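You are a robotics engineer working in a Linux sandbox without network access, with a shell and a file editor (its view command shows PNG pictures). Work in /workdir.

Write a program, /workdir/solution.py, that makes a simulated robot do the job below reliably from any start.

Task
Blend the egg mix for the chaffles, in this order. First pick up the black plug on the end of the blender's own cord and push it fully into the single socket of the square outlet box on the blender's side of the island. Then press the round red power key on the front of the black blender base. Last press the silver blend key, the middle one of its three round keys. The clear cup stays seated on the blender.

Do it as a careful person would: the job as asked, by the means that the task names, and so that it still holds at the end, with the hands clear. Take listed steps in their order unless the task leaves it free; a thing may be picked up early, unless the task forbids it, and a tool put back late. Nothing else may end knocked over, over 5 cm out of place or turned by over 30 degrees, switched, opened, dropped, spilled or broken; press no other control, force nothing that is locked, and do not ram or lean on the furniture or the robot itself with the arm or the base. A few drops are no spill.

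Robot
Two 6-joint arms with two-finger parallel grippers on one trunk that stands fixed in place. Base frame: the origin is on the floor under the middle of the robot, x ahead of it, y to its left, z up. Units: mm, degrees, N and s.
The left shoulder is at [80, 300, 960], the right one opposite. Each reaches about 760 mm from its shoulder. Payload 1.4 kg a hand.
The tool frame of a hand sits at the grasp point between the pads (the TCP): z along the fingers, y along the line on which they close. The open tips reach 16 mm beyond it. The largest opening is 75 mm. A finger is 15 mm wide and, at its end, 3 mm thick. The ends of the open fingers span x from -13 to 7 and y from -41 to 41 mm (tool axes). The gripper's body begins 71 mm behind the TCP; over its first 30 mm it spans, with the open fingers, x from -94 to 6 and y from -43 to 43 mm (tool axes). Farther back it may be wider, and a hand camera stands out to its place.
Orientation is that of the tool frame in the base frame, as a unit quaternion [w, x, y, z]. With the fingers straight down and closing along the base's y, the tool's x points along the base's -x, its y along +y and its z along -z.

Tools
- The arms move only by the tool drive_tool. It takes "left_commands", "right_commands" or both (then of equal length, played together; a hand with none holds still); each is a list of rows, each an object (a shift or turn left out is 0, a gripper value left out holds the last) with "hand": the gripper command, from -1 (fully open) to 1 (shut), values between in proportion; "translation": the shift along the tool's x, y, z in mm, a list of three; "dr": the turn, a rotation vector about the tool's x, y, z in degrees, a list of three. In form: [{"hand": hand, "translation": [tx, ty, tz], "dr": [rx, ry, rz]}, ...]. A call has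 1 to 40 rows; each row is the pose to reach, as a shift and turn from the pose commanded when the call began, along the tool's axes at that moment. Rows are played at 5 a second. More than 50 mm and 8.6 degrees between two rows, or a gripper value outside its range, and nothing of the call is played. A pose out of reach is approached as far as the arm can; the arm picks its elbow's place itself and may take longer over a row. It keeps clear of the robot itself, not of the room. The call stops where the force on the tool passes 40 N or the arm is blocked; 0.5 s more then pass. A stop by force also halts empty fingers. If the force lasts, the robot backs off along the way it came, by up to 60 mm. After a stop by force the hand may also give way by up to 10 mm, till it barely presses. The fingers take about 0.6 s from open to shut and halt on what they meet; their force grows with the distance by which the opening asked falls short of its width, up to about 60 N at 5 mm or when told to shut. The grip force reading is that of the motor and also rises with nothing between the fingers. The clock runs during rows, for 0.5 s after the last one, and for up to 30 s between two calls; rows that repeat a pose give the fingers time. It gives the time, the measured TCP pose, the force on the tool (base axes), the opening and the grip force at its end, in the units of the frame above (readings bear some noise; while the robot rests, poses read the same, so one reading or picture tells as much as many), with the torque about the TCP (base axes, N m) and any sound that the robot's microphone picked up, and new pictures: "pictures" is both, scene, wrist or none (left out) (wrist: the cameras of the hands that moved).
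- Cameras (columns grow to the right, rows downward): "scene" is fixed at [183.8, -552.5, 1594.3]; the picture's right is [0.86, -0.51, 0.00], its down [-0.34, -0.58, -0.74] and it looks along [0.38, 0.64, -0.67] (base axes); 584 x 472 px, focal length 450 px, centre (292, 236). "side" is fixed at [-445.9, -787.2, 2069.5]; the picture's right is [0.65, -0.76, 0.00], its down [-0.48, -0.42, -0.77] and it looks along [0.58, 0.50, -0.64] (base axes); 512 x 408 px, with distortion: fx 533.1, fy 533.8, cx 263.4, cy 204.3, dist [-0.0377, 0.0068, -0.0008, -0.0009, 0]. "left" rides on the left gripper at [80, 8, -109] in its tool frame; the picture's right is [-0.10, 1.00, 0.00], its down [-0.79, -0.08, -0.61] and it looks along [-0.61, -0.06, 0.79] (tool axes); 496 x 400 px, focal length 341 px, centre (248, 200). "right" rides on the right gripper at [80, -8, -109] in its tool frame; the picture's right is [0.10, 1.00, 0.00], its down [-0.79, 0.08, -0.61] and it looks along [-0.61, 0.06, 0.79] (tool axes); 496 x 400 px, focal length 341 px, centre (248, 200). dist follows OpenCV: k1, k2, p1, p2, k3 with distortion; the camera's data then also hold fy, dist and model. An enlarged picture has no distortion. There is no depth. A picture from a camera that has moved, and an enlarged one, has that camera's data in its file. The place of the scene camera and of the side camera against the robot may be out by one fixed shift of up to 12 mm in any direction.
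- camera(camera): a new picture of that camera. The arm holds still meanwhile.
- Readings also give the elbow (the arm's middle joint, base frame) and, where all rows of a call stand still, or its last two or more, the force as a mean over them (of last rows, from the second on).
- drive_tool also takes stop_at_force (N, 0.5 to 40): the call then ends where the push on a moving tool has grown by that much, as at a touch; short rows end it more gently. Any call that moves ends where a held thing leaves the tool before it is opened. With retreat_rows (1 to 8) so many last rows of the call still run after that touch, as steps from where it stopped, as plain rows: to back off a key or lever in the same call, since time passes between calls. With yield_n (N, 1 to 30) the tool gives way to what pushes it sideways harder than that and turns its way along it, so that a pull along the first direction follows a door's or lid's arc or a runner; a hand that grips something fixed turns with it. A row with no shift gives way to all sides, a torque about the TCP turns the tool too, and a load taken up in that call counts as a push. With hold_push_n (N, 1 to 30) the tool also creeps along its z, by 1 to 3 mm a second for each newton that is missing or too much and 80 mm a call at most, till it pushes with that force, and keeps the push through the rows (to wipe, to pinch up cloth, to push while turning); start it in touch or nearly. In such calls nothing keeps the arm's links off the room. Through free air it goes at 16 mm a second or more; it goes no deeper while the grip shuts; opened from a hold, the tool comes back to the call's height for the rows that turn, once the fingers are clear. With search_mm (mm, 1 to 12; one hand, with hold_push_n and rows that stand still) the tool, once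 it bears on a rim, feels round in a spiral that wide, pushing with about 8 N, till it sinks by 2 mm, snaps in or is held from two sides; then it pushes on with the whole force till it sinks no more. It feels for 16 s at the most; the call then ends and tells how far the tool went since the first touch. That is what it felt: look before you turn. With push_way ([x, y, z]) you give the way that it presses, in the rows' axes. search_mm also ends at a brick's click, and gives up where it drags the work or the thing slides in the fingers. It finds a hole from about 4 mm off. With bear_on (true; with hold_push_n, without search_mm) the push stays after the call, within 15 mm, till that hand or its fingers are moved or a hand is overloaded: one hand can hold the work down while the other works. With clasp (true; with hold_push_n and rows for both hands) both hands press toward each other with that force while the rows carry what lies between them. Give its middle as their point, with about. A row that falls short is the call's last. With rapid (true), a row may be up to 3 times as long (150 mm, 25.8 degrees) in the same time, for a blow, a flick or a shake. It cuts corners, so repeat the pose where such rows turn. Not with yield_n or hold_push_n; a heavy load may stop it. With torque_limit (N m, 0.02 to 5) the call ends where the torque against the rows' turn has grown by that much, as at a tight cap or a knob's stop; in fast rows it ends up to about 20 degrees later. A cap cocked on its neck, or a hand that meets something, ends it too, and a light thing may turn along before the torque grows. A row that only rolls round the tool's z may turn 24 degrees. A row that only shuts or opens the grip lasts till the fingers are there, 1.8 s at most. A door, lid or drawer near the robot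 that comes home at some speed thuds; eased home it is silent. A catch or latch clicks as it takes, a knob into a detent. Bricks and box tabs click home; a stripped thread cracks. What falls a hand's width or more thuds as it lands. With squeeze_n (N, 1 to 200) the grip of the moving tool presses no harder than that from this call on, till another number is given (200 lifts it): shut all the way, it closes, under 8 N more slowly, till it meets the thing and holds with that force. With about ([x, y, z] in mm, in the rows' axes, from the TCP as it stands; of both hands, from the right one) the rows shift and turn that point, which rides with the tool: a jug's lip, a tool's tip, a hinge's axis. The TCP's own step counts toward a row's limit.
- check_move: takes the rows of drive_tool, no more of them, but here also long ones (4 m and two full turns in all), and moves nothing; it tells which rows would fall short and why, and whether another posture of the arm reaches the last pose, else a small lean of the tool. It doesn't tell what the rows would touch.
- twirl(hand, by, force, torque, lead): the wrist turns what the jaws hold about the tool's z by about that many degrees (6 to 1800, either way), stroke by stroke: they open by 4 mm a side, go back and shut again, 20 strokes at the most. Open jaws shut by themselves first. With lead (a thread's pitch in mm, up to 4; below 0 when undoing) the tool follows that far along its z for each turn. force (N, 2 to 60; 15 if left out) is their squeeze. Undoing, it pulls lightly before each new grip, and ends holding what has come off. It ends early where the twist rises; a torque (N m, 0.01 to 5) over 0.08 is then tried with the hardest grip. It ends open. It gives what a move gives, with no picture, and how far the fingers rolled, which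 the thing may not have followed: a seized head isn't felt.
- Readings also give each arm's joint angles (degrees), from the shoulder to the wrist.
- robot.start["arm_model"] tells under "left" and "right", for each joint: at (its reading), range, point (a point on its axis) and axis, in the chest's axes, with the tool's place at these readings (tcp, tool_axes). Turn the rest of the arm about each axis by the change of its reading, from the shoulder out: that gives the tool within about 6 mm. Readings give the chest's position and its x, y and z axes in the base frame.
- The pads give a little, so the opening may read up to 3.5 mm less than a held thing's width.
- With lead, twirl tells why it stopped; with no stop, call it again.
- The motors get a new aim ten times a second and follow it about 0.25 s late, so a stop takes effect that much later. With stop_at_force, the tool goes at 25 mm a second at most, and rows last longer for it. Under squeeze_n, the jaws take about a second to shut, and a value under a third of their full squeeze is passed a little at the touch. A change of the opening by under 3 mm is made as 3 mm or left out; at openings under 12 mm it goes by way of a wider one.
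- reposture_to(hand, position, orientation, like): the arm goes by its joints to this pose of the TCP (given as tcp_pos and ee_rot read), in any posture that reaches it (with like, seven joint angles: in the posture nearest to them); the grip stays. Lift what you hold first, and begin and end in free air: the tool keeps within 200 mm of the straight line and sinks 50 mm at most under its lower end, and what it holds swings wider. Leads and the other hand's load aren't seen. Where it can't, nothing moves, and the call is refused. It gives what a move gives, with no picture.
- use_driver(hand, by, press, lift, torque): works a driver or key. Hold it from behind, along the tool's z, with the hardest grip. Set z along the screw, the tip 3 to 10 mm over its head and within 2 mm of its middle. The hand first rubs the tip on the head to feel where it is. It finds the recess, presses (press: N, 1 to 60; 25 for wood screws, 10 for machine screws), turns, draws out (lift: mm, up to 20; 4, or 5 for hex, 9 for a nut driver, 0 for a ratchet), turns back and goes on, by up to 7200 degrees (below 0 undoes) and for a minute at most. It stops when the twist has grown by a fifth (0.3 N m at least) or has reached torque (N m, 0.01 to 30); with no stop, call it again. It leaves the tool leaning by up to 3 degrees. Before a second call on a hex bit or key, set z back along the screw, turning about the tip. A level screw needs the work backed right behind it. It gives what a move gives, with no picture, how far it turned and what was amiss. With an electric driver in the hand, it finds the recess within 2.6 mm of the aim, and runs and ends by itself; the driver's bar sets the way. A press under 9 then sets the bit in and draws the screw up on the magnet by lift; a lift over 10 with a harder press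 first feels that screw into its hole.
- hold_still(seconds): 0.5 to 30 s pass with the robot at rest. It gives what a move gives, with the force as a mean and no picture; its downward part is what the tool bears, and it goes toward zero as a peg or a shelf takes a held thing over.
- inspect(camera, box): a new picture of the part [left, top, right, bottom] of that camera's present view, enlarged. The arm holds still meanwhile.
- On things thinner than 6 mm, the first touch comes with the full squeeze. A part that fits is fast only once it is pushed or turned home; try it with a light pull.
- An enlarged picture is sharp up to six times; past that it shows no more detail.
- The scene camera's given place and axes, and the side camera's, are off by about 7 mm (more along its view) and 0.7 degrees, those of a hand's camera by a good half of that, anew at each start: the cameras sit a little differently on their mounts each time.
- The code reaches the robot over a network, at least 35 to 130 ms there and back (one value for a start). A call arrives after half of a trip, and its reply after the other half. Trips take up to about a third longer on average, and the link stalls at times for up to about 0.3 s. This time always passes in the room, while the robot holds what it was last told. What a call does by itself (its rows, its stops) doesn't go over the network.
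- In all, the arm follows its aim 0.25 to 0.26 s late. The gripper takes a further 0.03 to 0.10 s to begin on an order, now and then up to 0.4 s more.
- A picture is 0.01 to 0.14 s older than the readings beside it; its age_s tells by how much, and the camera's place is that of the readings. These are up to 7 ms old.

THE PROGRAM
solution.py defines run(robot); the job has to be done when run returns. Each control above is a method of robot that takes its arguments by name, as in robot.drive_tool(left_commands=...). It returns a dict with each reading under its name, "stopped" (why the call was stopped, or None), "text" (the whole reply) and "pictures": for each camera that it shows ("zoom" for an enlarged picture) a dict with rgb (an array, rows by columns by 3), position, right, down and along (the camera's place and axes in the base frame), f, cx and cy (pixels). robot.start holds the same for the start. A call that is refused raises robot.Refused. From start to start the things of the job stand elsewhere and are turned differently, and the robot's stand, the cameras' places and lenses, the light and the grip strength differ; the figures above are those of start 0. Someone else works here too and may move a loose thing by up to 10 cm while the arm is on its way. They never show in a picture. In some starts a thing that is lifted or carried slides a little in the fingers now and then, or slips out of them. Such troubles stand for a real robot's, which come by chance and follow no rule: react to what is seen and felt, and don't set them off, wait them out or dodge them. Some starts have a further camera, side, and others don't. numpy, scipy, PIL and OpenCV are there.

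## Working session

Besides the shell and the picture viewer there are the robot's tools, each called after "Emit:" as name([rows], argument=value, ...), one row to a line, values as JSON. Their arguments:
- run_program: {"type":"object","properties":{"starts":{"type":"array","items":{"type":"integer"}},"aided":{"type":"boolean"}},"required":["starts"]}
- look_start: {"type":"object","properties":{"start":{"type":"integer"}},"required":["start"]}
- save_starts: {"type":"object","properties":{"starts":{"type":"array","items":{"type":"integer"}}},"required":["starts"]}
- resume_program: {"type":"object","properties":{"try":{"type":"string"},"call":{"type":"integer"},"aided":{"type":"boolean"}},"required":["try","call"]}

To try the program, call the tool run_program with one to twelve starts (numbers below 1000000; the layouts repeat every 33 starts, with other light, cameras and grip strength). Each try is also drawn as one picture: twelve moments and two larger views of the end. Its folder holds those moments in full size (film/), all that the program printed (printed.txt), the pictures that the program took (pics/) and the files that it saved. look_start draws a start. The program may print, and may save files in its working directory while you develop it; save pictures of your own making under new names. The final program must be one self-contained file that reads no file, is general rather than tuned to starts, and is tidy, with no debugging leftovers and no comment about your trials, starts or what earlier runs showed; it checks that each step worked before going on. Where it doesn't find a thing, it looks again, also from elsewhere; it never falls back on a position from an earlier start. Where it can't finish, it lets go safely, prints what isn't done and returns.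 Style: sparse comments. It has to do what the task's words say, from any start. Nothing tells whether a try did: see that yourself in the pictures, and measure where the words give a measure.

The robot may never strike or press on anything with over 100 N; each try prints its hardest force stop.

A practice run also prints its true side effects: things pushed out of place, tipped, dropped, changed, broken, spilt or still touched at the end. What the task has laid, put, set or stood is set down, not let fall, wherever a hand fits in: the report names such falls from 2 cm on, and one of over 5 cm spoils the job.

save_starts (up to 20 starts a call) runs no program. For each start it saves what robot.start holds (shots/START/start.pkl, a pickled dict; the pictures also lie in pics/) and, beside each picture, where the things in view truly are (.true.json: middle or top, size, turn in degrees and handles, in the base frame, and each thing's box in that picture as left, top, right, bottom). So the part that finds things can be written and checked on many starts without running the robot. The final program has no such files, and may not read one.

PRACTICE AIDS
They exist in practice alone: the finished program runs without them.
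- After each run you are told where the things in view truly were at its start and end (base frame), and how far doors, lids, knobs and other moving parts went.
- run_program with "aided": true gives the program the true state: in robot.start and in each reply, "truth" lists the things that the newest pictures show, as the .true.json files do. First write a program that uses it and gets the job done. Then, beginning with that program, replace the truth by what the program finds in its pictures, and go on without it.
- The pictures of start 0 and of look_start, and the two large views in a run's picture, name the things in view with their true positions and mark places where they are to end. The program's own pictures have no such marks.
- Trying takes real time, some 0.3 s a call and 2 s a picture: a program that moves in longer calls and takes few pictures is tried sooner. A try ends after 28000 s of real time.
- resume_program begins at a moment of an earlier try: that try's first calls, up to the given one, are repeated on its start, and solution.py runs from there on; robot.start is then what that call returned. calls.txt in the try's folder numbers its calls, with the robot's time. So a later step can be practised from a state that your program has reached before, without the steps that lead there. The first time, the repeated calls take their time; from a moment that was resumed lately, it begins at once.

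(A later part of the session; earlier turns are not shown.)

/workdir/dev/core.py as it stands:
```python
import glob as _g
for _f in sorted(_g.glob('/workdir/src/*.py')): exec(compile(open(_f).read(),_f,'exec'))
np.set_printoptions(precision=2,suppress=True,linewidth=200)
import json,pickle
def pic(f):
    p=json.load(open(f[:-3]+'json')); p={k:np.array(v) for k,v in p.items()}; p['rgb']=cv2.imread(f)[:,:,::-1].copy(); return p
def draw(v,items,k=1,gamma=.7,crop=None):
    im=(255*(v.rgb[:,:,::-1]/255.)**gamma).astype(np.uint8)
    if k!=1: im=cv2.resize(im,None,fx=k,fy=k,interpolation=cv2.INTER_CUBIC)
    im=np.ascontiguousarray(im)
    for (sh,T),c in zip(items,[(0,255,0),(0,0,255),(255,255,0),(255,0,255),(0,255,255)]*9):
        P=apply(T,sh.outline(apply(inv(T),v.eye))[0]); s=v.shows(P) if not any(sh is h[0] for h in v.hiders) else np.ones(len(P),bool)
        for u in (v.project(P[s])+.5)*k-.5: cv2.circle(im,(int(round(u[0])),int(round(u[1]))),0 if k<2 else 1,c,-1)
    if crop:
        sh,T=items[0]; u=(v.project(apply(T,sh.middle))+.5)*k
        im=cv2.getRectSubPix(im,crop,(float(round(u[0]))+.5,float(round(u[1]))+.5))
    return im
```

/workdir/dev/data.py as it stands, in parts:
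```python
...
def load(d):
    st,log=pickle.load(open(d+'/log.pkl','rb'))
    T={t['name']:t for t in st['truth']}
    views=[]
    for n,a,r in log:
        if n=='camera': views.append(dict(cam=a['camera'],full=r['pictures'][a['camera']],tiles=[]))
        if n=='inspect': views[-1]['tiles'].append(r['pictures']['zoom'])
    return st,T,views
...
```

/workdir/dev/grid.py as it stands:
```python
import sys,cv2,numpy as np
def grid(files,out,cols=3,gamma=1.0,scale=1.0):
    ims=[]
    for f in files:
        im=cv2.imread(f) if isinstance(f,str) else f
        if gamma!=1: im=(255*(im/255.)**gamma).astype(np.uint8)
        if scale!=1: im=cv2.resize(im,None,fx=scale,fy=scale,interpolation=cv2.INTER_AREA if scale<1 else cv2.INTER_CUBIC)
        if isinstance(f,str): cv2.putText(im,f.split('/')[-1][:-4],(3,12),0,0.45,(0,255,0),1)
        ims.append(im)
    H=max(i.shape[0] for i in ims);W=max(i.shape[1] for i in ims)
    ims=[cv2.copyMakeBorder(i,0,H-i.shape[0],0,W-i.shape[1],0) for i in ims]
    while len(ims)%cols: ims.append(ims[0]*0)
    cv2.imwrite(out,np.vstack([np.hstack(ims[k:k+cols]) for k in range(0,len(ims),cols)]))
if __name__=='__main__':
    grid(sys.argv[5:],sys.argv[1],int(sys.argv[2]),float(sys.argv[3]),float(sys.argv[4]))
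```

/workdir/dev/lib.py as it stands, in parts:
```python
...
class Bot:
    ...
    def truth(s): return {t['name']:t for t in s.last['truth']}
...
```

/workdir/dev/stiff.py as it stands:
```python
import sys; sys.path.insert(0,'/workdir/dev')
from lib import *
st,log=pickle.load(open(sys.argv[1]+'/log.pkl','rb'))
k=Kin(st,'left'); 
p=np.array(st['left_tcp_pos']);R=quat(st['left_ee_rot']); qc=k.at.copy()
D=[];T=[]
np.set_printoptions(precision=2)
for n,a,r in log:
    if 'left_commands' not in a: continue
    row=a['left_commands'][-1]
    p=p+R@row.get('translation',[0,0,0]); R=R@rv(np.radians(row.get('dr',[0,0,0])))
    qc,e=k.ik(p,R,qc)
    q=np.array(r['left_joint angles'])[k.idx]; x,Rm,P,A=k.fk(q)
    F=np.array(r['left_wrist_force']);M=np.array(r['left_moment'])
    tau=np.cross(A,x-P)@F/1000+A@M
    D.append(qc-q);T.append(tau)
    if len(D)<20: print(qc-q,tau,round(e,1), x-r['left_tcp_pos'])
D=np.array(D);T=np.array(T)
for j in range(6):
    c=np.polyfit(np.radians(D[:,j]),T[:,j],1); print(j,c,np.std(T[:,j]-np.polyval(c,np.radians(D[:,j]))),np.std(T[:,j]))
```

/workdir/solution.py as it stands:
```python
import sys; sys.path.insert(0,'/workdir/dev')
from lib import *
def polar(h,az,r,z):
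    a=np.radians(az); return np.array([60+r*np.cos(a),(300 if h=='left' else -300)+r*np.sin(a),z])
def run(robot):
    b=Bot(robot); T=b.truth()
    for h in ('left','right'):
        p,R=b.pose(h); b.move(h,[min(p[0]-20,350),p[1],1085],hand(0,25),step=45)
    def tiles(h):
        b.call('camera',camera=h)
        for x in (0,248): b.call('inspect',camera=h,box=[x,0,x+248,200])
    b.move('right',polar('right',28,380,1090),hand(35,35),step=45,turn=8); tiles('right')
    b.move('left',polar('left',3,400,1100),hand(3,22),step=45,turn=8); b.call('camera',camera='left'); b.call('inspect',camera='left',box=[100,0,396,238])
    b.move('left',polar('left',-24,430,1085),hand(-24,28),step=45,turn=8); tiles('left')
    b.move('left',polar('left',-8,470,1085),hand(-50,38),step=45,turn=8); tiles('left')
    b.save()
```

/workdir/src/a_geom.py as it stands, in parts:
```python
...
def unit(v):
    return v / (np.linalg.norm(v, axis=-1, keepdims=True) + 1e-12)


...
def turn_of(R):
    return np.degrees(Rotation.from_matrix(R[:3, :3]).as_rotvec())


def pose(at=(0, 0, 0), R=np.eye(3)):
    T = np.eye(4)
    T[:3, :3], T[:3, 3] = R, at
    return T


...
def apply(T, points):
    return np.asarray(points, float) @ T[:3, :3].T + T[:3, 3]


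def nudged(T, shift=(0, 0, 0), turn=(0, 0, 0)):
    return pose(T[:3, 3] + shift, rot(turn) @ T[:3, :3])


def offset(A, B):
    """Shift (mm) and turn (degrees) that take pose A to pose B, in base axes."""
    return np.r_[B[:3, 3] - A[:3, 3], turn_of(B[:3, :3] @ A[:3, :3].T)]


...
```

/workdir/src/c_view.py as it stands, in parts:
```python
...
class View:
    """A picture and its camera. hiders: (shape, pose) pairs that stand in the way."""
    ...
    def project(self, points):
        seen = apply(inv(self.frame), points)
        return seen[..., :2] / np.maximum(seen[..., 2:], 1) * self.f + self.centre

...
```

View /workdir/view/a.png

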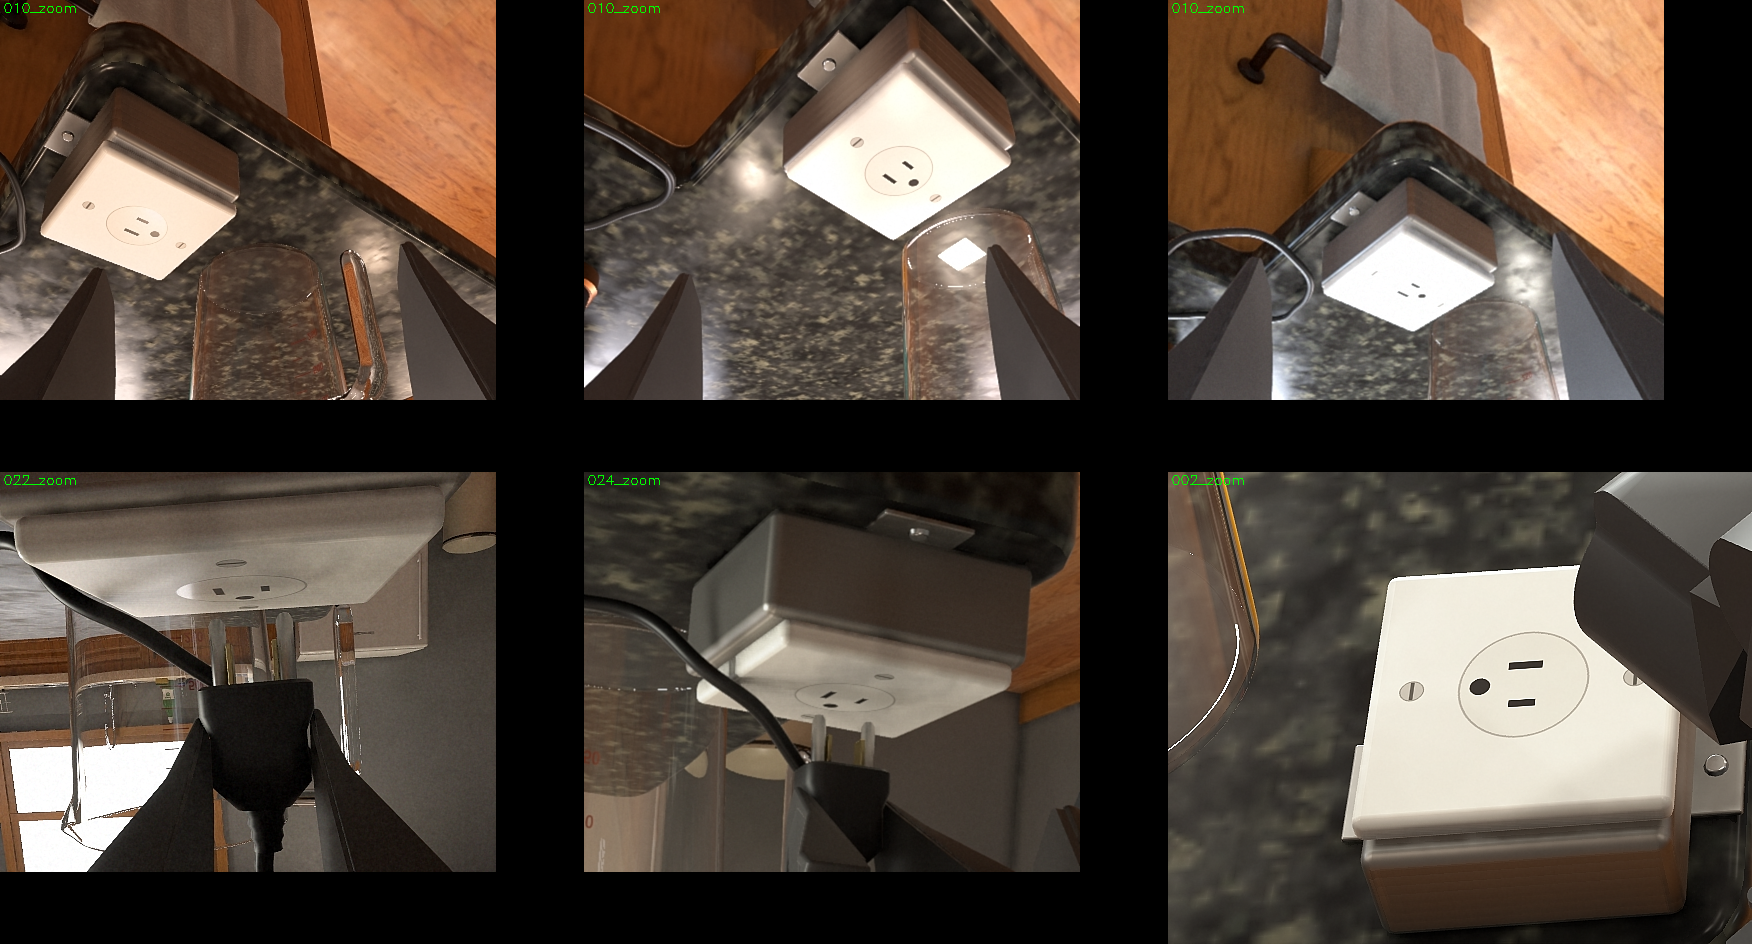

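```bash
cd /workdir; python dev/stiff.py runs/007_start1; cat runs/007_start1/printed.txt | cut -c1-260 | head -60; ls runs/007_start1 runs/006_start1; python - <<'E'
import pickle
st,log=pickle.load(open('runs/007_start1/log.pkl','rb'))
print(st['text'][:1500]); print(log[5][2]['text'])
print(st.keys())
print(st['truth'])
E
```

```text
[ 0.07 -0.49 -0.36  0.45  0.19 -0.03] [-0.15  0.78  0.99  0.27  0.1   0.03] 0.0 [ 0.37 -0.07 -0.09]
[ 0.24  0.54 -0.06 -0.22  0.72  0.32] [-0.4  -0.34  0.23  0.44  0.17 -0.14] 0.0 [ 0.04 -0.02  0.18]
[ 0.25  0.59  0.69 -0.67  0.68  0.45] [-0.58 -0.94 -0.63 -0.13  0.25 -0.1 ] 0.0 [ 0.14  0.13 -0.28]
[ 0.14  0.56  0.74 -0.69  0.68  0.35] [ 0.02 -1.17 -0.65 -0.04  0.13 -0.12] 0.1 [ 0.41 -0.48  0.19]
[ 0.14  0.61  0.99 -0.89  0.17  0.34] [ 0.57 -1.86 -1.98 -0.91 -0.08  0.09] 0.1 [-0.07  0.46 -0.42]
[-0.07  0.91  1.66 -1.37 -1.13  0.44] [ 0.75 -3.93 -3.39 -1.31  0.21  0.09] 0.1 [ 0.06  0.35 -0.1 ]
[-0.48  1.36  2.06 -1.53 -2.43  0.53] [ 1.43 -4.06 -3.35 -1.26  0.11  0.16] 0.1 [0.29 0.23 0.37]
[-0.68  2.16  2.   -1.36 -2.84  0.73] [ 1.93 -4.36 -3.13 -0.97  0.09  0.12] 0.1 [ 0.56 -0.5   0.45]
[-0.89  2.71  2.26 -1.78 -3.54  0.92] [ 2.4  -5.61 -3.7  -1.    0.25  0.05] 0.1 [ 0.2  -0.61 -0.58]
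[-1.1   3.4   2.46 -1.87 -4.25  1.11] [ 2.08 -6.34 -3.85 -0.89  0.5  -0.01] 0.1 [ 0.55 -0.67 -0.09]
[-1.3   4.14  2.39 -1.75 -5.35  1.21] [ 2.17 -6.71 -3.67 -0.64  0.68 -0.07] 0.1 [0.25 0.25 0.28]
[-1.3   3.6   1.37 -0.29 -5.35  1.21] [ 2.08 -4.91 -1.63  0.24  0.72 -0.04] 0.1 [ 0.15  0.4  -0.33]
[-1.09  3.1   0.97  0.21 -4.34  1.21] [ 0.93 -3.51 -0.09  1.01  0.86 -0.19] 0.1 [ 0.27 -0.46 -0.03]
[-0.68  2.65  0.51  0.52 -3.04  1.22] [ 0.31 -2.63  0.29  1.06  0.78 -0.23] 0.1 [ 0.28 -0.03 -0.49]
[-0.38  2.25  0.08  0.85 -1.94  0.93] [ 0.13 -1.25  1.08  1.26  0.53 -0.26] 0.1 [ 0.49 -0.17 -0.41]
[-0.17  1.6   0.08  0.51 -1.13  0.63] [-0.43 -0.43  1.23  1.15  0.48 -0.25] 0.1 [ 0.35 -0.55 -0.22]
[-0.07  1.3  -0.49  0.38 -0.53  0.34] [-1.3   0.41  1.97  1.47  0.6  -0.28] 0.1 [ 0.54  0.06 -0.2 ]
[-0.06  0.75 -0.54  0.48 -0.52  0.34] [-0.57  0.42  1.37  0.98  0.32 -0.18] 0.1 [ 0.61 -0.06 -0.12]
[-0.05  0.36 -0.66  0.41 -0.52  0.35] [-1.18  0.7   1.47  0.96  0.45 -0.17] 0.1 [ 0.1   0.03 -0.63]
0 [-86.74   0.18] 0.884317708512695 1.0703593738493153
1 [-68.91  -0.18] 1.38237479063032 2.031547775335217
2 [-118.99    0.67] 0.9251195697697958 1.9107549811730995
3 [79.12  0.45] 0.8461852208411557 1.2099669815939953
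4 [-8.42  0.  ] 0.2711778934506858 0.3628790339943838
5 [-9.82  0.01] 0.1823016650113205 0.1964420105894673
left err [ 1.2 -0.1 -3.8] [-0.2  0.4 -0. ] F [-0.6, 0.3, -3.1] q [-0.1, -3.4, 0.0, 92.3, 66.5, 89.8, 0.0] w 0.0 None
left err [-2.6  1.1  8.2] [-0.1 -0.5 -0.4] F [-2.2, 0.8, 0.4] q [8.1, 30.5, 0.0, 62.8, 45.5, 130.6, 37.1] w 0.0 None
left err [1.5 0.3 4.9] [ 0.  -0.3 -0. ] F [0.0, 1.2, 2.0] q [8.2, 31.0, 0.0, 76.5, 31.7, 131.0, 37.4] w 0.0 None
[590.5, 312.9, 974.5] [8.3, 31.2, 0.0, 78.0, 30.0, 131.0, 37.5] [-0.8, 0.1, 2.5] [-0.02, 0.1, -0.08] None
[591.1, 313.2, 969.3] [8.3, 31.4, 0.0, 79.2, 28.5, 131.5, 37.5] [2.8, -0.9, 3.9] [-0.09, 0.09, -0.05] None
[591.3, 314.7, 968.5] [8.5, 31.4, 0.0, 79.9, 27.3, 132.8, 37.4] [2.3, -1.3, 8.0] [-0.06, 0.08, -0.02] None
[591.5, 314.3, 967.8] [8.9, 31.3, 0.0, 80.8, 25.8, 134.1, 37.3] [1.4, -2.7, 8.1] [-0.05, 0.01, 0.03] None
[591.5, 314.2, 967.1] [9.1, 30.9, 0.0, 82.1, 24.0, 134.5, 37.1] [-0.8, -3.7, 8.7] [-0.06, 0.03, 0.03] None
[591.5, 314.3, 966.6] [9.3, 30.8, 0.0, 83.0, 22.8, 135.2, 36.9] [-2.5, -4.6, 11.2] [-0.01, 0.03, 0.01] None
[591.6, 314.2, 966.1] [9.5, 30.6, 0.0, 83.9, 21.3, 135.9, 36.7] [-4.2, -4.0, 12.6] [-0.03, 0.02, -0.01] None
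[591.8, 314.1, 965.4] [9.7, 30.4, 0.0, 85.0, 19.6, 137.0, 36.6] [-6.3, -4.3, 13.4] [-0.03, 0.05, 0.03] None
[591.6, 314.0, 965.8] [9.7, 30.4, 0.0, 85.0, 19.7, 137.0, 36.6] [-9.8, -4.5, 9.4] [0.07, -0.16, 0.17] None
[591.7, 314.3, 966.4] [9.5, 30.4, 0.0, 84.3, 20.8, 136.0, 36.6] [-11.7, -2.3, 6.6] [0.07, -0.14, 0.13] None
[591.4, 314.5, 967.0] [9.1, 30.4, 0.0, 83.6, 22.1, 134.7, 36.6] [-10.2, -1.0, 4.9] [0.07, -0.11, 0.07] None
[591.2, 314.6, 968.0] [8.8, 30.4, 0.0, 82.8, 23.4, 133.6, 36.9] [-9.1, -0.5, 2.2] [0.06, -0.08, 0.0] None
[590.8, 314.8, 968.4] [8.6, 30.7, 0.0, 81.5, 25.4, 132.8, 37.2] [-6.9, 0.6, 0.7] [0.06, -0.03, 0.01] None
[588.5, 313.8, 969.1] [8.5, 30.7, 0.0, 80.7, 27.2, 132.2, 37.5] [-7.2, 2.2, -1.0] [0.04, -0.03, 0.04] None
[588.6, 313.9, 972.1] [8.5, 31.0, 0.0, 79.3, 28.8, 132.2, 37.5] [-4.7, 0.9, -1.0] [0.07, -0.03, 0.03] None
[588.5, 313.9, 976.2] [8.5, 31.2, 0.0, 77.9, 30.6, 132.2, 37.5] [-4.1, 2.0, -1.6] [0.08, -0.04, 0.07] None
left err [ 0.7 -0.2  3.1] [-0.5 -0.8  0.1] F [-8.4, 1.5, -3.0] q [8.2, 31.3, 0.0, 62.7, 44.9, 130.8, 37.9] w 0.0 None
left err [ 0.7 -0.2 -1.6] [0.1 0.6 0.5] F [-5.2, -3.0, -1.8] q [-11.3, 34.0, 0.0, 58.8, 49.2, 47.5, -40.3] w 0.0 None
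left err [ 0.9  0.8 -4.8] [ 0.2  0.7 -0.4] F [1.1, -0.6, -0.1] q [-11.5, 33.7, 0.0, 73.4, 35.8, 46.9, -41.5] w 0.0 None
[590.8, 313.4, 968.8] [-11.5, 33.7, 0.0, 74.6, 34.2, 46.6, -41.5] [3.5, 0.2, 3.7] [0.04, 0.1, 0.1] None
[591.0, 312.0, 968.4] [-11.7, 33.5, 0.0, 75.8, 32.6, 45.4, -41.5] [3.2, 1.3, 4.8] [0.05, -0.03, 0.05] None
[590.8, 311.5, 967.7] [-11.8, 33.2, 0.0, 76.9, 31.2, 44.8, -41.4] [-0.3, 0.5, 4.5] [0.09, 0.04, 0.03] None
[590.8, 311.5, 967.2] [-12.0, 32.7, 0.0, 78.3, 29.4, 44.2, -41.4] [1.3, 3.0, 7.9] [0.01, 0.07, 0.01] None
[591.3, 311.8, 966.3] [-12.2, 32.5, 0.0, 79.2, 28.1, 43.4, -41.3] [-0.8, 4.6, 9.7] [0.03, -0.02, 0.02] None
[591.4, 312.0, 965.8] [-12.4, 32.3, 0.0, 80.1, 26.8, 42.8, -41.2] [-2.0, 4.0, 10.5] [0.1, 0.01, -0.03] None
[591.2, 312.0, 965.2] [-12.5, 31.9, 0.0, 81.4, 25.1, 42.4, -41.0] [-4.0, 3.4, 12.7] [0.08, -0.02, 0.04] None
[591.3, 312.3, 964.7] [-12.7, 31.7, 0.0, 82.4, 23.6, 41.7, -40.8] [-6.9, 4.3, 13.2] [0.15, 0.01, 0.04] None
[591.1, 312.3, 965.1] [-12.7, 31.6, 0.0, 82.3, 23.7, 41.7, -40.8] [-8.7, 2.0, 9.4] [0.01, -0.17, -0.13] None
[591.2, 311.9, 965.6] [-12.5, 31.7, 0.0, 81.7, 24.8, 42.5, -40.8] [-11.2, -0.6, 5.3] [-0.08, -0.12, -0.05] None
[591.0, 311.7, 966.6] [-12.1, 31.7, 0.0, 80.8, 26.2, 43.9, -40.8] [-9.4, -1.1, 3.7] [-0.05, -0.07, -0.02] None
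[590.9, 311.4, 967.0] [-11.9, 32.2, 0.0, 79.3, 28.2, 44.4, -41.0] [-8.2, -1.0, 2.0] [-0.08, -0.01, 0.01] None
[590.7, 311.1, 967.7] [-11.7, 32.2, 0.0, 78.7, 29.3, 45.2, -41.1] [-8.6, -2.3, 0.9] [-0.04, -0.08, -0.02] None
[588.9, 311.5, 969.6] [-11.6, 32.4, 0.0, 77.5, 31.2, 45.7, -41.2] [-7.8, -1.5, -0.8] [-0.07, -0.07, -0.02] None
[588.2, 311.7, 974.9] [-11.6, 32.5, 0.0, 75.8, 33.3, 45.8, -41.3] [-5.7, -1.0, 0.3] [-0.1, -0.03, 0.01] None
[588.7, 312.0, 980.0] [-11.7, 32.8, 0.0, 74.0, 35.3, 45.8, -41.3] [-4.9, -0.8, -0.9] [-0.05, -0.07, 0.01] None
left err [ 0.1  0.6 -2.4] [ 0.3 -0.1  0.1] F [-6.4, -2.2, -2.8] q [-11.5, 33.4, 0.0, 60.2, 48.1, 47.1, -40.9] w 0.0 None
[590.6, 313.6, 1037.3] [-11.4, 33.8, 0.0, 59.2, 48.5, 47.2, -40.9] [-3.8, -0.6, -0.8] [-0.07, 0.0, -0.09] None
[590.9, 314.0, 1037.2] [-11.5, 33.9, 0.0, 59.1, 48.6, 47.1, -40.9] [-10.9, -3.9, -5.3] [0.01, -0.08, -0.03] None
[593.5, 314.3, 1036.7] [-11.5, 34.6, 0.0, 58.0, 48.9, 47.1, -40.9] [-10.7, -3.1, -4.3] [0.02, -0.11, -0.01] None
[594.8, 314.2, 1036.5] [-11.4, 35.0, 0.0, 57.5, 48.9, 47.2, -40.9] [-8.2, -3.1, -4.4] [-0.03, -0.09, -0.08] None
[596.6, 314.1, 1037.0] [-11.4, 35.4, 0.0, 56.7, 49.2, 47.2, -40.9] [-6.7, -2.1, -3.1] [-0.02, -0.07, -0.01] None
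[596.3, 314.0, 1037.1] [-11.4, 35.4, 0.0, 56.7, 49.2, 47.2, -40.9] [-1.7, -0.4, -0.3] [-0.02, -0.02, -0.1] None
[595.8, 313.8, 1036.2] [-11.3, 35.3, 0.0, 57.0, 49.2, 47.2, -40.9] [2.2, 1.3, 1.5] [-0.04, -0.01, -0.06] None
[594.1, 314.1, 1032.6] [-11.4, 35.2, 0.0, 57.7, 49.2, 47.2, -40.9] [10.6, 2.5, 3.7] [-0.05, 0.03, -0.01] None
[592.4, 313.0, 1028.6] [-11.4, 35.1, 0.0, 58.5, 49.0, 47.2, -40.9] [5.5, 1.6, 1.1] [-0.06, 0.0, -0.03] None
[590.4, 313.3, 1028.1] [-11.4, 34.7, 0.0, 59.2, 48.9, 47.2, -40.9] [6.4, 2.4, 2.8] [-0.02, 0.04, -0.02] None
[588.7, 313.1, 1027.1] [-11.4, 34.4, 0.0, 59.9, 48.7, 47.2, -40.9] [8.9, 2.9, 3.6] [-0.06, 0.06, -0.03] None
[587.2, 313.4, 1027.0] [-11.5, 33.9, 0.0, 60.6, 48.5, 47.2, -40.9] [1.6, 0.7, 1.4] [-0.03, 0.0, -0.02] None
[585.7, 313.1, 1027.7] [-11.5, 33.4, 0.0, 61.3, 48.2, 47.2, -40.9] [6.4, 1.8, 1.3] [-0.03, 0.07, 0.01] None
[584.7, 313.4, 1027.8] [-11.5, 33.1, 0.0, 61.7, 48.2, 47.2, -40.9] [7.1, 0.9, 2.1] [0.02, 0.0, 0.03] None
[582.7, 313.0, 1027.7] [-11.5, 32.7, 0.0, 62.4, 48.0, 47.2, -40.9] [8.6, 2.6, 2.5] [-0.07, 0.06, -0.02] None
[582.6, 312.7, 1027.7] [-11.5, 32.7, 0.0, 62.4, 48.1, 47.2, -40.9] [2.7, 0.1, 0.1] [-0.04, 0.07, -0.01] None
[584.0, 312.8, 1030.2] [-11.5, 32.7, 0.0, 61.9, 48.1, 47.2, -40.9] [-3.0, -1.8, -2.5] [-0.03, -0.01, -0.06] None
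[584.8, 312.9, 1032.2] [-11.5, 32.8, 0.0, 61.6, 48.1, 47.2, -40.9] [-7.5, -2.4, -3.5] [-0.01, -0.01, 0.01] None
[587.1, 312.7, 1037.4] [-11.4, 32.9, 0.0, 60.5, 48.2, 47.2, -40.9] [-6.4, -1.9, -2.5] [-0.01, -0.03, -0.04] None
[588.1, 313.5, 1037.0] [-11.5, 33.1, 0.0, 60.2, 48.3, 47.2, -40.9] [-11.5, -2.4, -4.7] [-0.01, -0.07, -0.01] None
[588.3, 314.3, 1037.6] [-11.5, 33.3, 0.0, 59.8, 48.6, 47.2, -40.9] [-2.7, -1.5, 0.2] [0.0, 0.03, 0.0] None
runs/006_start1:
calls.txt
film
film.png
log.pkl
pics
printed.txt
solution.py

runs/007_start1:
calls.txt
film
film.png
log.pkl
pics
printed.txt
solution.py
clock: 0.0
left_tcp_pos: [396.8, 300.1, 885.2]
left_ee_rot: [0.0, 0.0, 1.0, -0.003]
left_wrist_force: [0.4, 0.1, 0.4]
left_moment: [0.0, 0.01, 0.05]
left_grip_width: 75.0
left_grip_force: 0.0
left_joint angles: [-0.2, 26.7, 0.0, 93.2, 60.1, 89.6, -0.2]
left_elbow: [199.0, 301.2, 1195.8]
right_tcp_pos: [398.1, -301.6, 884.5]
right_ee_rot: [0.003, 0.0, 1.0, 0.0]
right_wrist_force: [-0.7, 0.0, -0.2]
right_moment: [0.0, -0.01, -0.03]
right_grip_width: 75.0
right_grip_force: 0.0
right_joint angles: [-0.2, 26.8, 0.0, 93.3, 59.7, 90.0, -0.2]
right_elbow: [198.9, -301.0, 1195.9]
chest position: [0.2, 0.0, 959.9]
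chest axes: [[1.0, 0.0, 0.0], [0.0, 1.0, 0.0], [0.0, 0.0, 1.0]]
clock: 8.8
left_tcp_pos: [591.3, 314.7, 968.5]
left_ee_rot: [0.436, -0.342, 0.811, 0.185]
left_wrist_force: [2.3, -1.3, 8.0]
left_moment: [-0.06, 0.08, -0.02]
left_grip_width: 0.0
left_grip_force: 38.1
left_joint angles: [8.5, 31.4, 0.0, 79.9, 27.3, 132.8, 37.4]
left_elbow: [216.1, 277.1, 1185.1]
right_tcp_pos: [398.1, -301.8, 884.5]
right_ee_rot: [0.003, 0.001, 1.0, 0.0]
right_wrist_force: [0.6, 0.3, 0.0]
right_moment: [-0.02, 0.0, -0.03]
right_grip_width: 75.0
right_grip_force: 0.1
right_joint angles: [-0.3, 26.8, 0.0, 93.3, 59.7, 90.0, -0.2]
right_elbow: [198.9, -301.0, 1195.9]
left joints allow a turn about the tool's z of: [160.0, -80.0]
chest position: [-0.0, -0.1, 959.9]
chest axes: [[1.0, 0.0, 0.0002], [0.0, 1.0, 0.0001], [-0.0002, -0.0001, 1.0]]
dict_keys(['stopped', 'text', 'clock', 'left_tcp_pos', 'left_ee_rot', 'left_wrist_force', 'left_moment', 'left_grip_width', 'left_grip_force', 'left_joint angles', 'left_elbow', 'right_tcp_pos', 'right_ee_rot', 'right_wrist_force', 'right_moment', 'right_grip_width', 'right_grip_force', 'right_joint angles', 'right_elbow', 'chest position', 'chest axes', 'truth', 'pictures', 'arm_model'])
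[{'name': 'blender plug', 'centre': [625.0, 89.0, 947.0], 'size': [32.0, 20.0, 67.0], 'yaw': -90.0, 'tilt': 3, 'foot_top_z': [913.0, 981.0]}, {'name': 'socket', 'centre': [589.0, 313.0, 948.0], 'size': [84.0, 84.0, 22.0], 'yaw': 135.0, 'tilt': 0, 'foot_top_z': [937.0, 959.0]}, {'name': 'power key', 'centre': [620.0, -86.0, 1016.0], 'handles': [[618.0, -88.0, 1017.0]], 'moves': 'slides', 'axis': [0.6, 0.69, -0.4], 'now': -0.0, 'shut_open': [0.0, 2.0]}, {'name': 'blend key', 'centre': [647.0, -110.0, 1016.0], 'handles': [[646.0, -112.0, 1017.0]], 'moves': 'slides', 'axis': [0.6, 0.69, -0.4], 'now': -0.0, 'shut_open': [0.0, 2.0]}, {'name': 'blender cord', 'centre': [667.0, 132.0, 937.0], 'corners': [[601.0, 49.0, 918.0], [625.0, 11.0, 927.0], [749.0, 165.0, 918.0], [694.0, 225.0, 918.0]], 'top_z': 1015.0}, {'name': 'measuring jug', 'centre': [712.0, 387.0, 986.0], 'size': [173.0, 120.0, 145.0], 'yaw': 135.0, 'tilt': 0, 'foot_top_z': [914.0, 1059.0], 'handles': [[655.0, 444.0, 994.0]]}, {'name': 'pulse key', 'centre': [674.0, -134.0, 1016.0], 'handles': [[673.0, -135.0, 1017.0]], 'moves': 'slides', 'axis': [0.6, 0.69, -0.4], 'now': -0.0, 'shut_open': [0.0, 2.0]}, {'name': 'blender base', 'centre': [704.0, -38.0, 1020.0], 'size': [186.0, 229.0, 212.0], 'yaw': 139.0, 'tilt': 0, 'foot_top_z': [914.0, 1126.0]}]
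```

```bash
cd /workdir; cat runs/006_start1/solution.py; cut -c1-250 runs/006_start1/printed.txt
```

```text
import sys; sys.path.insert(0,'/workdir/dev')
from lib import *
def run(robot):
    b=Bot(robot); T=b.truth(); P=np.array(T['blender plug']['centre']); S=np.array(T['socket']['centre'])
    p,R=b.pose('left')
    b.move('left',p+[-30,0,170],hand(0,25))
    p,R=b.pose('right')
    b.move('right',p+[-30,0,170],hand(0,25))
    R=hand(0,55); G=P+[-3,0,4]
    b.move('left',G-R[:,2]*70,R); b.move('left',G-R[:,2]*70,R)
    b.move('left',G,R,step=15); b.move('left',G,R)
    b.call('drive_tool',left_commands=[{'hand':1}]*3)
    b.move('left',G+[-20,0,110],R,step=15)
    R=hand(45,60)
    b.move('left',S+[0,0,90],R)
    b.move('right',[480,0,1080],hand(60,50))
    def tr():
        b.call('camera',camera='left'); t=b.truth()['blender plug']; print(t, b.pose('left')[0]); return t
    for i in range(3):
        t=tr(); p,R1=b.pose('left')
        dy=(135-t['yaw']+90)%180-90
        R=rv([0,0,np.radians(dy)])@R1
        b.move('left',p+S+[0,0,11+33.5+5]-t['centre'],R)
    tr(); b.zoom('left',S+[0,0,25],1.5); b.zoom('right',S+[0,0,25],4); b.zoom('scene',S+[0,0,25]); b.zoom('side',S+[0,0,25])
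    p,R=b.pose('left')
    r=b.call('drive_tool',left_commands=[{}]*3,hold_push_n=25,search_mm=5,push_way=(R.T@[0,0,-1]).tolist()); print(r['text'])
    tr(); b.zoom('left',S+[0,0,25],1.5); b.zoom('right',S+[0,0,25],4); b.zoom('scene',S+[0,0,25]); b.zoom('side',S+[0,0,25])
    b.save()
left err [ 1.2 -0.2 -3.9] [-0.4  0.2  0. ] F [-0.6, 0.6, -3.1] q [-0.1, -3.6, 0.0, 92.6, 66.2, 89.7, 0.0] w 75.0 None
right err [ 1.8  0.4 -4.1] [-0.   0.6  0.1] F [3.0, 0.7, 0.6] q [-0.3, -2.9, 0.0, 92.0, 66.5, 89.8, -0.3] w 75.0 None
left err [-4.1  2.5  5.2] [ 0.3  0.2 -0.3] F [-4.6, 2.8, -1.1] q [28.1, 25.4, 0.0, 83.9, 19.4, 112.6, 16.8] w 75.0 None
left err [ 2.2 -1.6  2.4] [-0.3 -0.8 -0.2] F [-0.8, 1.5, 1.3] q [28.2, 26.6, 0.0, 83.4, 17.7, 112.7, 16.9] w 75.0 None
left err [-1.5 -0.5  0. ] [ 0.2 -0.   0.5] F [-6.7, 1.8, -0.3] q [25.4, 39.9, 0.0, 71.8, 16.3, 111.1, 15.3] w 75.0 None
left err [ 0.  -0.1 -0.1] [-0.2  0.1  0.3] F [-5.8, 1.9, -0.5] q [25.1, 40.0, 0.0, 71.5, 16.3, 110.3, 15.3] w 75.0 None
left err [  2.5   1.9 -19.1] [ 0.8  2.  -0.5] F [-0.6, 1.2, -3.4] q [25.6, 38.3, 0.0, 52.4, 39.3, 110.3, 15.2] w 29.6 None
left err [ 1.5 -7.1  4.8] [-1.5 -0.9 -1.1] F [2.3, -1.7, -0.6] q [9.7, 27.7, 0.0, 70.9, 35.4, 133.3, 35.5] w 29.6 None
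right err [-1.3 -4.2  6.4] [ 0.1 -0.6 -0.4] F [-5.4, -3.1, -3.5] q [29.8, 24.3, 0.0, 61.8, 47.4, 67.9, -20.3] w 75.0 None
{'name': 'blender plug', 'centre': [594.0, 310.0, 1040.0], 'size': [32.0, 20.0, 67.0], 'yaw': -46.0, 'tilt': 2, 'foot_top_z': [1006.0, 1074.0]} [ 590.4  306.  1042.8]
left err [0.2 2.2 3.7] [ 0.2 -0.5  0.6] F [3.7, -1.5, 1.3] q [9.5, 26.7, 0.0, 81.4, 26.1, 134.4, 36.5] w 29.6 None
{'name': 'blender plug', 'centre': [589.0, 316.0, 1001.0], 'size': [32.0, 20.0, 67.0], 'yaw': -45.0, 'tilt': 3, 'foot_top_z': [967.0, 1036.0]} [ 585.6  311.2 1004. ]
left err [0.4 1.7 3.9] [-0.2 -0.1  0.2] F [3.3, -1.0, 1.2] q [9.7, 26.7, 0.0, 81.4, 26.1, 134.6, 36.8] w 29.6 None
{'name': 'blender plug', 'centre': [589.0, 316.0, 1002.0], 'size': [32.0, 20.0, 67.0], 'yaw': -45.0, 'tilt': 3, 'foot_top_z': [967.0, 1036.0]} [ 586.   309.9 1004.4]
left err [-0.9  1.9  1.9] [ 0.3 -0.2  0.3] F [2.4, -0.4, 1.8] q [10.0, 26.7, 0.0, 82.1, 25.6, 135.2, 37.1] w 29.6 None
{'name': 'blender plug', 'centre': [588.0, 316.0, 999.0], 'size': [32.0, 20.0, 67.0], 'yaw': -44.0, 'tilt': 3, 'foot_top_z': [965.0, 1034.0]} [ 585.1  308.8 1001.8]
clock: 42.6
left_tcp_pos: [588.5, 300.9, 989.7]
left_ee_rot: [0.563, -0.398, 0.709, 0.15]
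left_wrist_force: [4.8, 1.0, 8.9]
left_mean force: [1.18, -0.38, 7.76]
left_moment: [0.23, -0.13, 0.07]
left_grip_width: 29.6
left_grip_force: 49.9
left_joint angles: [12.4, 23.6, 0.0, 98.5, -0.4, 142.3, 40.5]
left_elbow: [182.9, 273.0, 1201.8]
right_tcp_pos: [478.9, -3.4, 1087.3]
right_ee_rot: [0.372, -0.451, 0.784, 0.208]
right_wrist_force: [-3.0, -2.3, -2.9]
right_mean force: [-4.08, -2.27, -2.85]
right_moment: [0.03, -0.05, -0.04]
right_grip_width: 75.0
right_grip_force: 0.0
right_joint angles: [29.9, 24.4, 0.0, 61.5, 47.4, 67.8, -20.3]
right_elbow: [171.9, -236.1, 1200.2]
left joints allow a turn about the tool's z of: [160.0, -70.0]
the left tool went since the first touch: [-4.1, -6.9, -1.5]
chest position: [0.1, -0.1, 959.9]
chest axes: [[1.0, 0.0, 0.0001], [0.0, 1.0, 0.0001], [-0.0001, -0.0001, 1.0]]
{'name': 'blender plug', 'centre': [592.0, 310.0, 993.0], 'size': [32.0, 20.0, 67.0], 'yaw': -40.0, 'tilt': 20, 'foot_top_z': [955.0, 1031.0]} [588.5 300.9 989.7]
```

```bash
cd /workdir; cat > src/d_arm.py <<'E'
# -------------------------------------------------------------------- arms

JOINTS = [0, 1, 3, 4, 5, 6]
STIFFNESS = np.array([80, 80, 80, 10, 10, 10.0])     # N m per radian


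class Arm:
    def __init__(self, robot, side):
        self.robot, self.side = robot, side
        model, chest = robot.start['arm_model'][side], np.array(robot.start['chest position'])
        self.rest, self.range, self.points, self.axes = (
            np.array(model[k], float)[JOINTS] for k in ('at', 'range', 'point', 'axis'))
        self.points, self.axes = self.points + chest, unit(self.axes)
        self.home = pose(model['tcp'] + chest, Rotation.from_matrix(np.transpose(model['tool_axes'])).as_matrix())
        self.read(robot.start)

    def read(self, reply):
        w, *xyz = reply[self.side + '_ee_rot']
        self.pose = pose(reply[self.side + '_tcp_pos'], Rotation.from_quat([*xyz, w]).as_matrix())
        self.joints = np.array(reply[self.side + '_joint angles'])[JOINTS]
        self.width = reply[self.side + '_grip_width']
        self.force = np.array(reply[self.side + '_wrist_force'])

    def forward(self, joints):
        """The tool's pose and its Jacobian (mm and degrees per degree)."""
        T, points, axes = np.eye(4), [], []
        for point, axis, angle in zip(self.points, self.axes, joints - self.rest):
            points.append(apply(T, point))
            axes.append(T[:3, :3] @ axis)
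            R = rot(axis * angle)
            T = T @ pose(point - R @ point, R)
        T = T @ self.home
        return T, np.vstack([np.radians(np.cross(axes, T[:3, 3] - points)).T, np.transpose(axes)])

    def solve(self, goal, joints=None):
        """Joint angles for a pose, and by how many degrees they keep off their limits."""
        joints = self.joints if joints is None else joints
        scale = np.repeat([1, 3.5], 3)
        for _ in range(25):
            T, J = self.forward(joints)
            error, J = offset(T, goal) * scale, J * scale[:, None]
            if np.linalg.norm(error) < 0.05:
                low, high = joints - self.range[:, 0], self.range[:, 1] - joints
                return joints, min(low.min(), high.min())
            step = J.T @ np.linalg.solve(J @ J.T + 0.01 * np.eye(6), error)
            joints = np.clip(joints + step * min(1, 25 / abs(step).max()), *self.range.T)
        return joints, -1

    def play(self, poses, origin=None, grip=None, **options):
        """Drive through poses; origin is the pose that counts as commanded now."""
        back = inv(self.pose if origin is None else origin)
        rows = [dict(translation=T[:3, 3].tolist(), dr=turn_of(T).tolist()) for T in (back @ P for P in poses)]
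        if grip is not None:
            rows[0]['hand'] = grip
        reply = self.robot.drive_tool(**{self.side + '_commands': rows}, **options)
        self.read(reply)
        return reply

    def move(self, goal, step=30, turn=6, **options):
        return self.play(between(self.pose, goal, step, turn) + [goal], **options)

    def pushing(self, T, force, at):
        """The pose to command so that the soft arm stands at T while the point `at` pushes with force."""
        joints = self.solve(T)[0]
        here, J = self.forward(joints)
        torque = (np.degrees(J[:3]).T @ force + J[3:].T @ np.cross(at - T[:3, 3], force)) / 1000
        return self.forward(joints + np.degrees(torque / STIFFNESS))[0]


def between(A, B, step, turn):
    d = offset(A, B)
    count = max(1, int(np.ceil(max(np.linalg.norm(d[:3]) / step, np.linalg.norm(d[3:]) / turn))))
    return [nudged(A, d[:3] * i / count, d[3:] * i / count) for i in range(1, count + 1)]
E
cat > dev/rec.py <<'E'
import pickle
class Rec:
    """wraps robot; logs calls"""
    def __init__(s,r):
        s.r=r; s.start=dict(r.start); s.log=[]; s.Refused=r.Refused; s.truth={}
        if 'arm_model' not in s.start:
            st=pickle.load(open('/workdir/shots/0/start.pkl','rb'))
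            s.start['arm_model']=st['arm_model']
        s.note(s.start)
    def note(s,r):
        for t in r.get('truth',[]) or []: s.truth[t['name']]=t
    def __getattr__(s,n):
        f=getattr(s.r,n)
        def g(**k):
            r=f(**k); s.log.append((n,k,r)); s.note(r); return r
        return g
    def save(s): pickle.dump((s.start,s.log),open('log.pkl','wb'))
E
cat > solution.py <<'E'
import sys; sys.path.insert(0,'/workdir/dev')
from core import *
from rec import Rec
def run(robot):
    r=Rec(robot); L=Arm(r,'left')
    rng=np.random.default_rng(0)
    G=nudged(L.pose,Z*3); aim=L.pose.copy()
    q=L.solve(G)[0]
    for name in ('plain','hop','diag','dither'):
        E=[]
        for i in range(6):
            goal=nudged(G,rng.uniform(-2,2,3)*[1,1,0],rng.uniform(-1,1,3))
            q=L.solve(goal)[0]
            if name=='plain': P=[goal]*2
            if name=='hop': P=[nudged(goal,Z*h) for h in (25,25,18,12,6,3,0,0)]
            if name=='diag':
                P=[L.forward(q+np.array([2,-2.5,-2.5,3,3,3])*h)[0] for h in (1,1,.75,.5,.25,.1,0,0)]
            if name=='dither':
                P=[]
                for k,a in enumerate((1,.75,.55,.4,.3,.2,.1,0)): P+=[L.forward(q+np.array([1,1,-1,1,1,1])*a*1.2*(-1)**k)[0]]*2
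            L.play(P,aim); aim=goal; E.append(offset(goal,L.pose))
        print(name,np.mean(E,0),np.std(E,0))
    r.save()
E
```

```text
(no output)
```

Emit:
resume_program(try="006_start1", call=17, aided=true)

```text
start 1: the program ran to its end; ended at 77 s after 24 calls; force stops 0; side effects: blender plug is still touched; picture: runs/009_start1/film.png
truly, at the start (base frame, mm): blender plug middle [625.0, 89.0, 947.0], turned -90.0 degrees; socket middle [589.0, 313.0, 948.0], turned 135.0 degrees; power key middle [620.0, -86.0, 1016.0], slid to -0.0 (shut 0.0, open 2.0); blend key middle [647.0, -110.0, 1016.0], slid to -0.0 (shut 0.0, open 2.0); blender cord middle [667.0, 132.0, 937.0]; measuring jug middle [712.0, 387.0, 986.0], turned 135.0 degrees; pulse key middle [674.0, -134.0, 1016.0], slid to -0.0 (shut 0.0, open 2.0); blender base middle [704.0, -38.0, 1020.0], turned 139.0 degrees
truly, at the end (base frame, mm): blender plug middle [588.0, 312.0, 995.0], turned -45.0 degrees; socket middle [589.0, 313.0, 948.0], turned 135.0 degrees; power key middle [620.0, -86.0, 1016.0], slid to -0.0 (shut 0.0, open 2.0); blend key middle [647.0, -110.0, 1016.0], slid to -0.0 (shut 0.0, open 2.0); blender cord middle [643.0, 204.0, 950.0]; measuring jug middle [712.0, 387.0, 986.0], turned 135.0 degrees; pulse key middle [674.0, -134.0, 1016.0], slid to -0.0 (shut 0.0, open 2.0); blender lid middle [721.0, -25.0, 1107.0], turned 139.0 degrees; blender base middle [704.0, -38.0, 1020.0], turned 139.0 degrees; blender cup middle [721.0, -25.0, 1195.0], turned 139.0 degrees
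truly, parts that move: power key slides from 0 (shut) to 2 (open) mm: -0 at the start, -0 to -0 on the way, -0 at the end; blend key slides from 0 (shut) to 2 (open) mm: -0 at the start, -0 to -0 on the way, -0 at the end; pulse key slides from 0 (shut) to 2 (open) mm: -0 at the start, -0 to -0 on the way, -0 at the end
plain [-1.29  0.03 -1.05  0.08 -0.07  0.16] [0.75 0.88 1.81 0.3  0.29 0.09]
hop [-1.19 -1.9  -4.9  -0.02  0.74 -0.31] [0.55 0.51 3.14 0.25 0.27 0.16]
diag [-3.04 -2.06  2.28  0.19 -0.22  0.36] [0.19 0.18 0.88 0.09 0.13 0.06]
dither [-2.02 -1.57 -6.77  0.08  0.69 -0.11] [0.2  0.2  0.86 0.11 0.17 0.09]
```

```bash
cd /workdir; python - <<'E'
import sys; sys.path.insert(0,'dev')
from core import *
from grid import grid
sys.argv=['']
def rectify(v,T,ext,k):
    g=np.stack(np.meshgrid(np.arange(-ext,ext,1/k)+.5/k,-np.arange(-ext,ext,1/k)-.5/k),-1); P=apply(T,np.dstack([g,0*g[...,0]]))
    return cv2.remap(v.rgb[:,:,::-1],v.project(P).astype(np.float32),None,cv2.INTER_CUBIC)
ims=[]
for f,c in [('008_start0/pics/010',(589,243)),('008_start27/pics/010',(554,349)),('008_start13/pics/010',(660,313)),('008_start9/pics/010',(589,313)),('003_start1/pics/002',(589,313)),('003_start1/pics/005',(589,313))]:
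    v=View(pic(f'runs/{f}_zoom.png')); ims.append(rectify(v,pose([*c,959],rot(Z*-45)),70,4))
grid(ims,'view/a.png',3)
E
```

```text
(no output)
```

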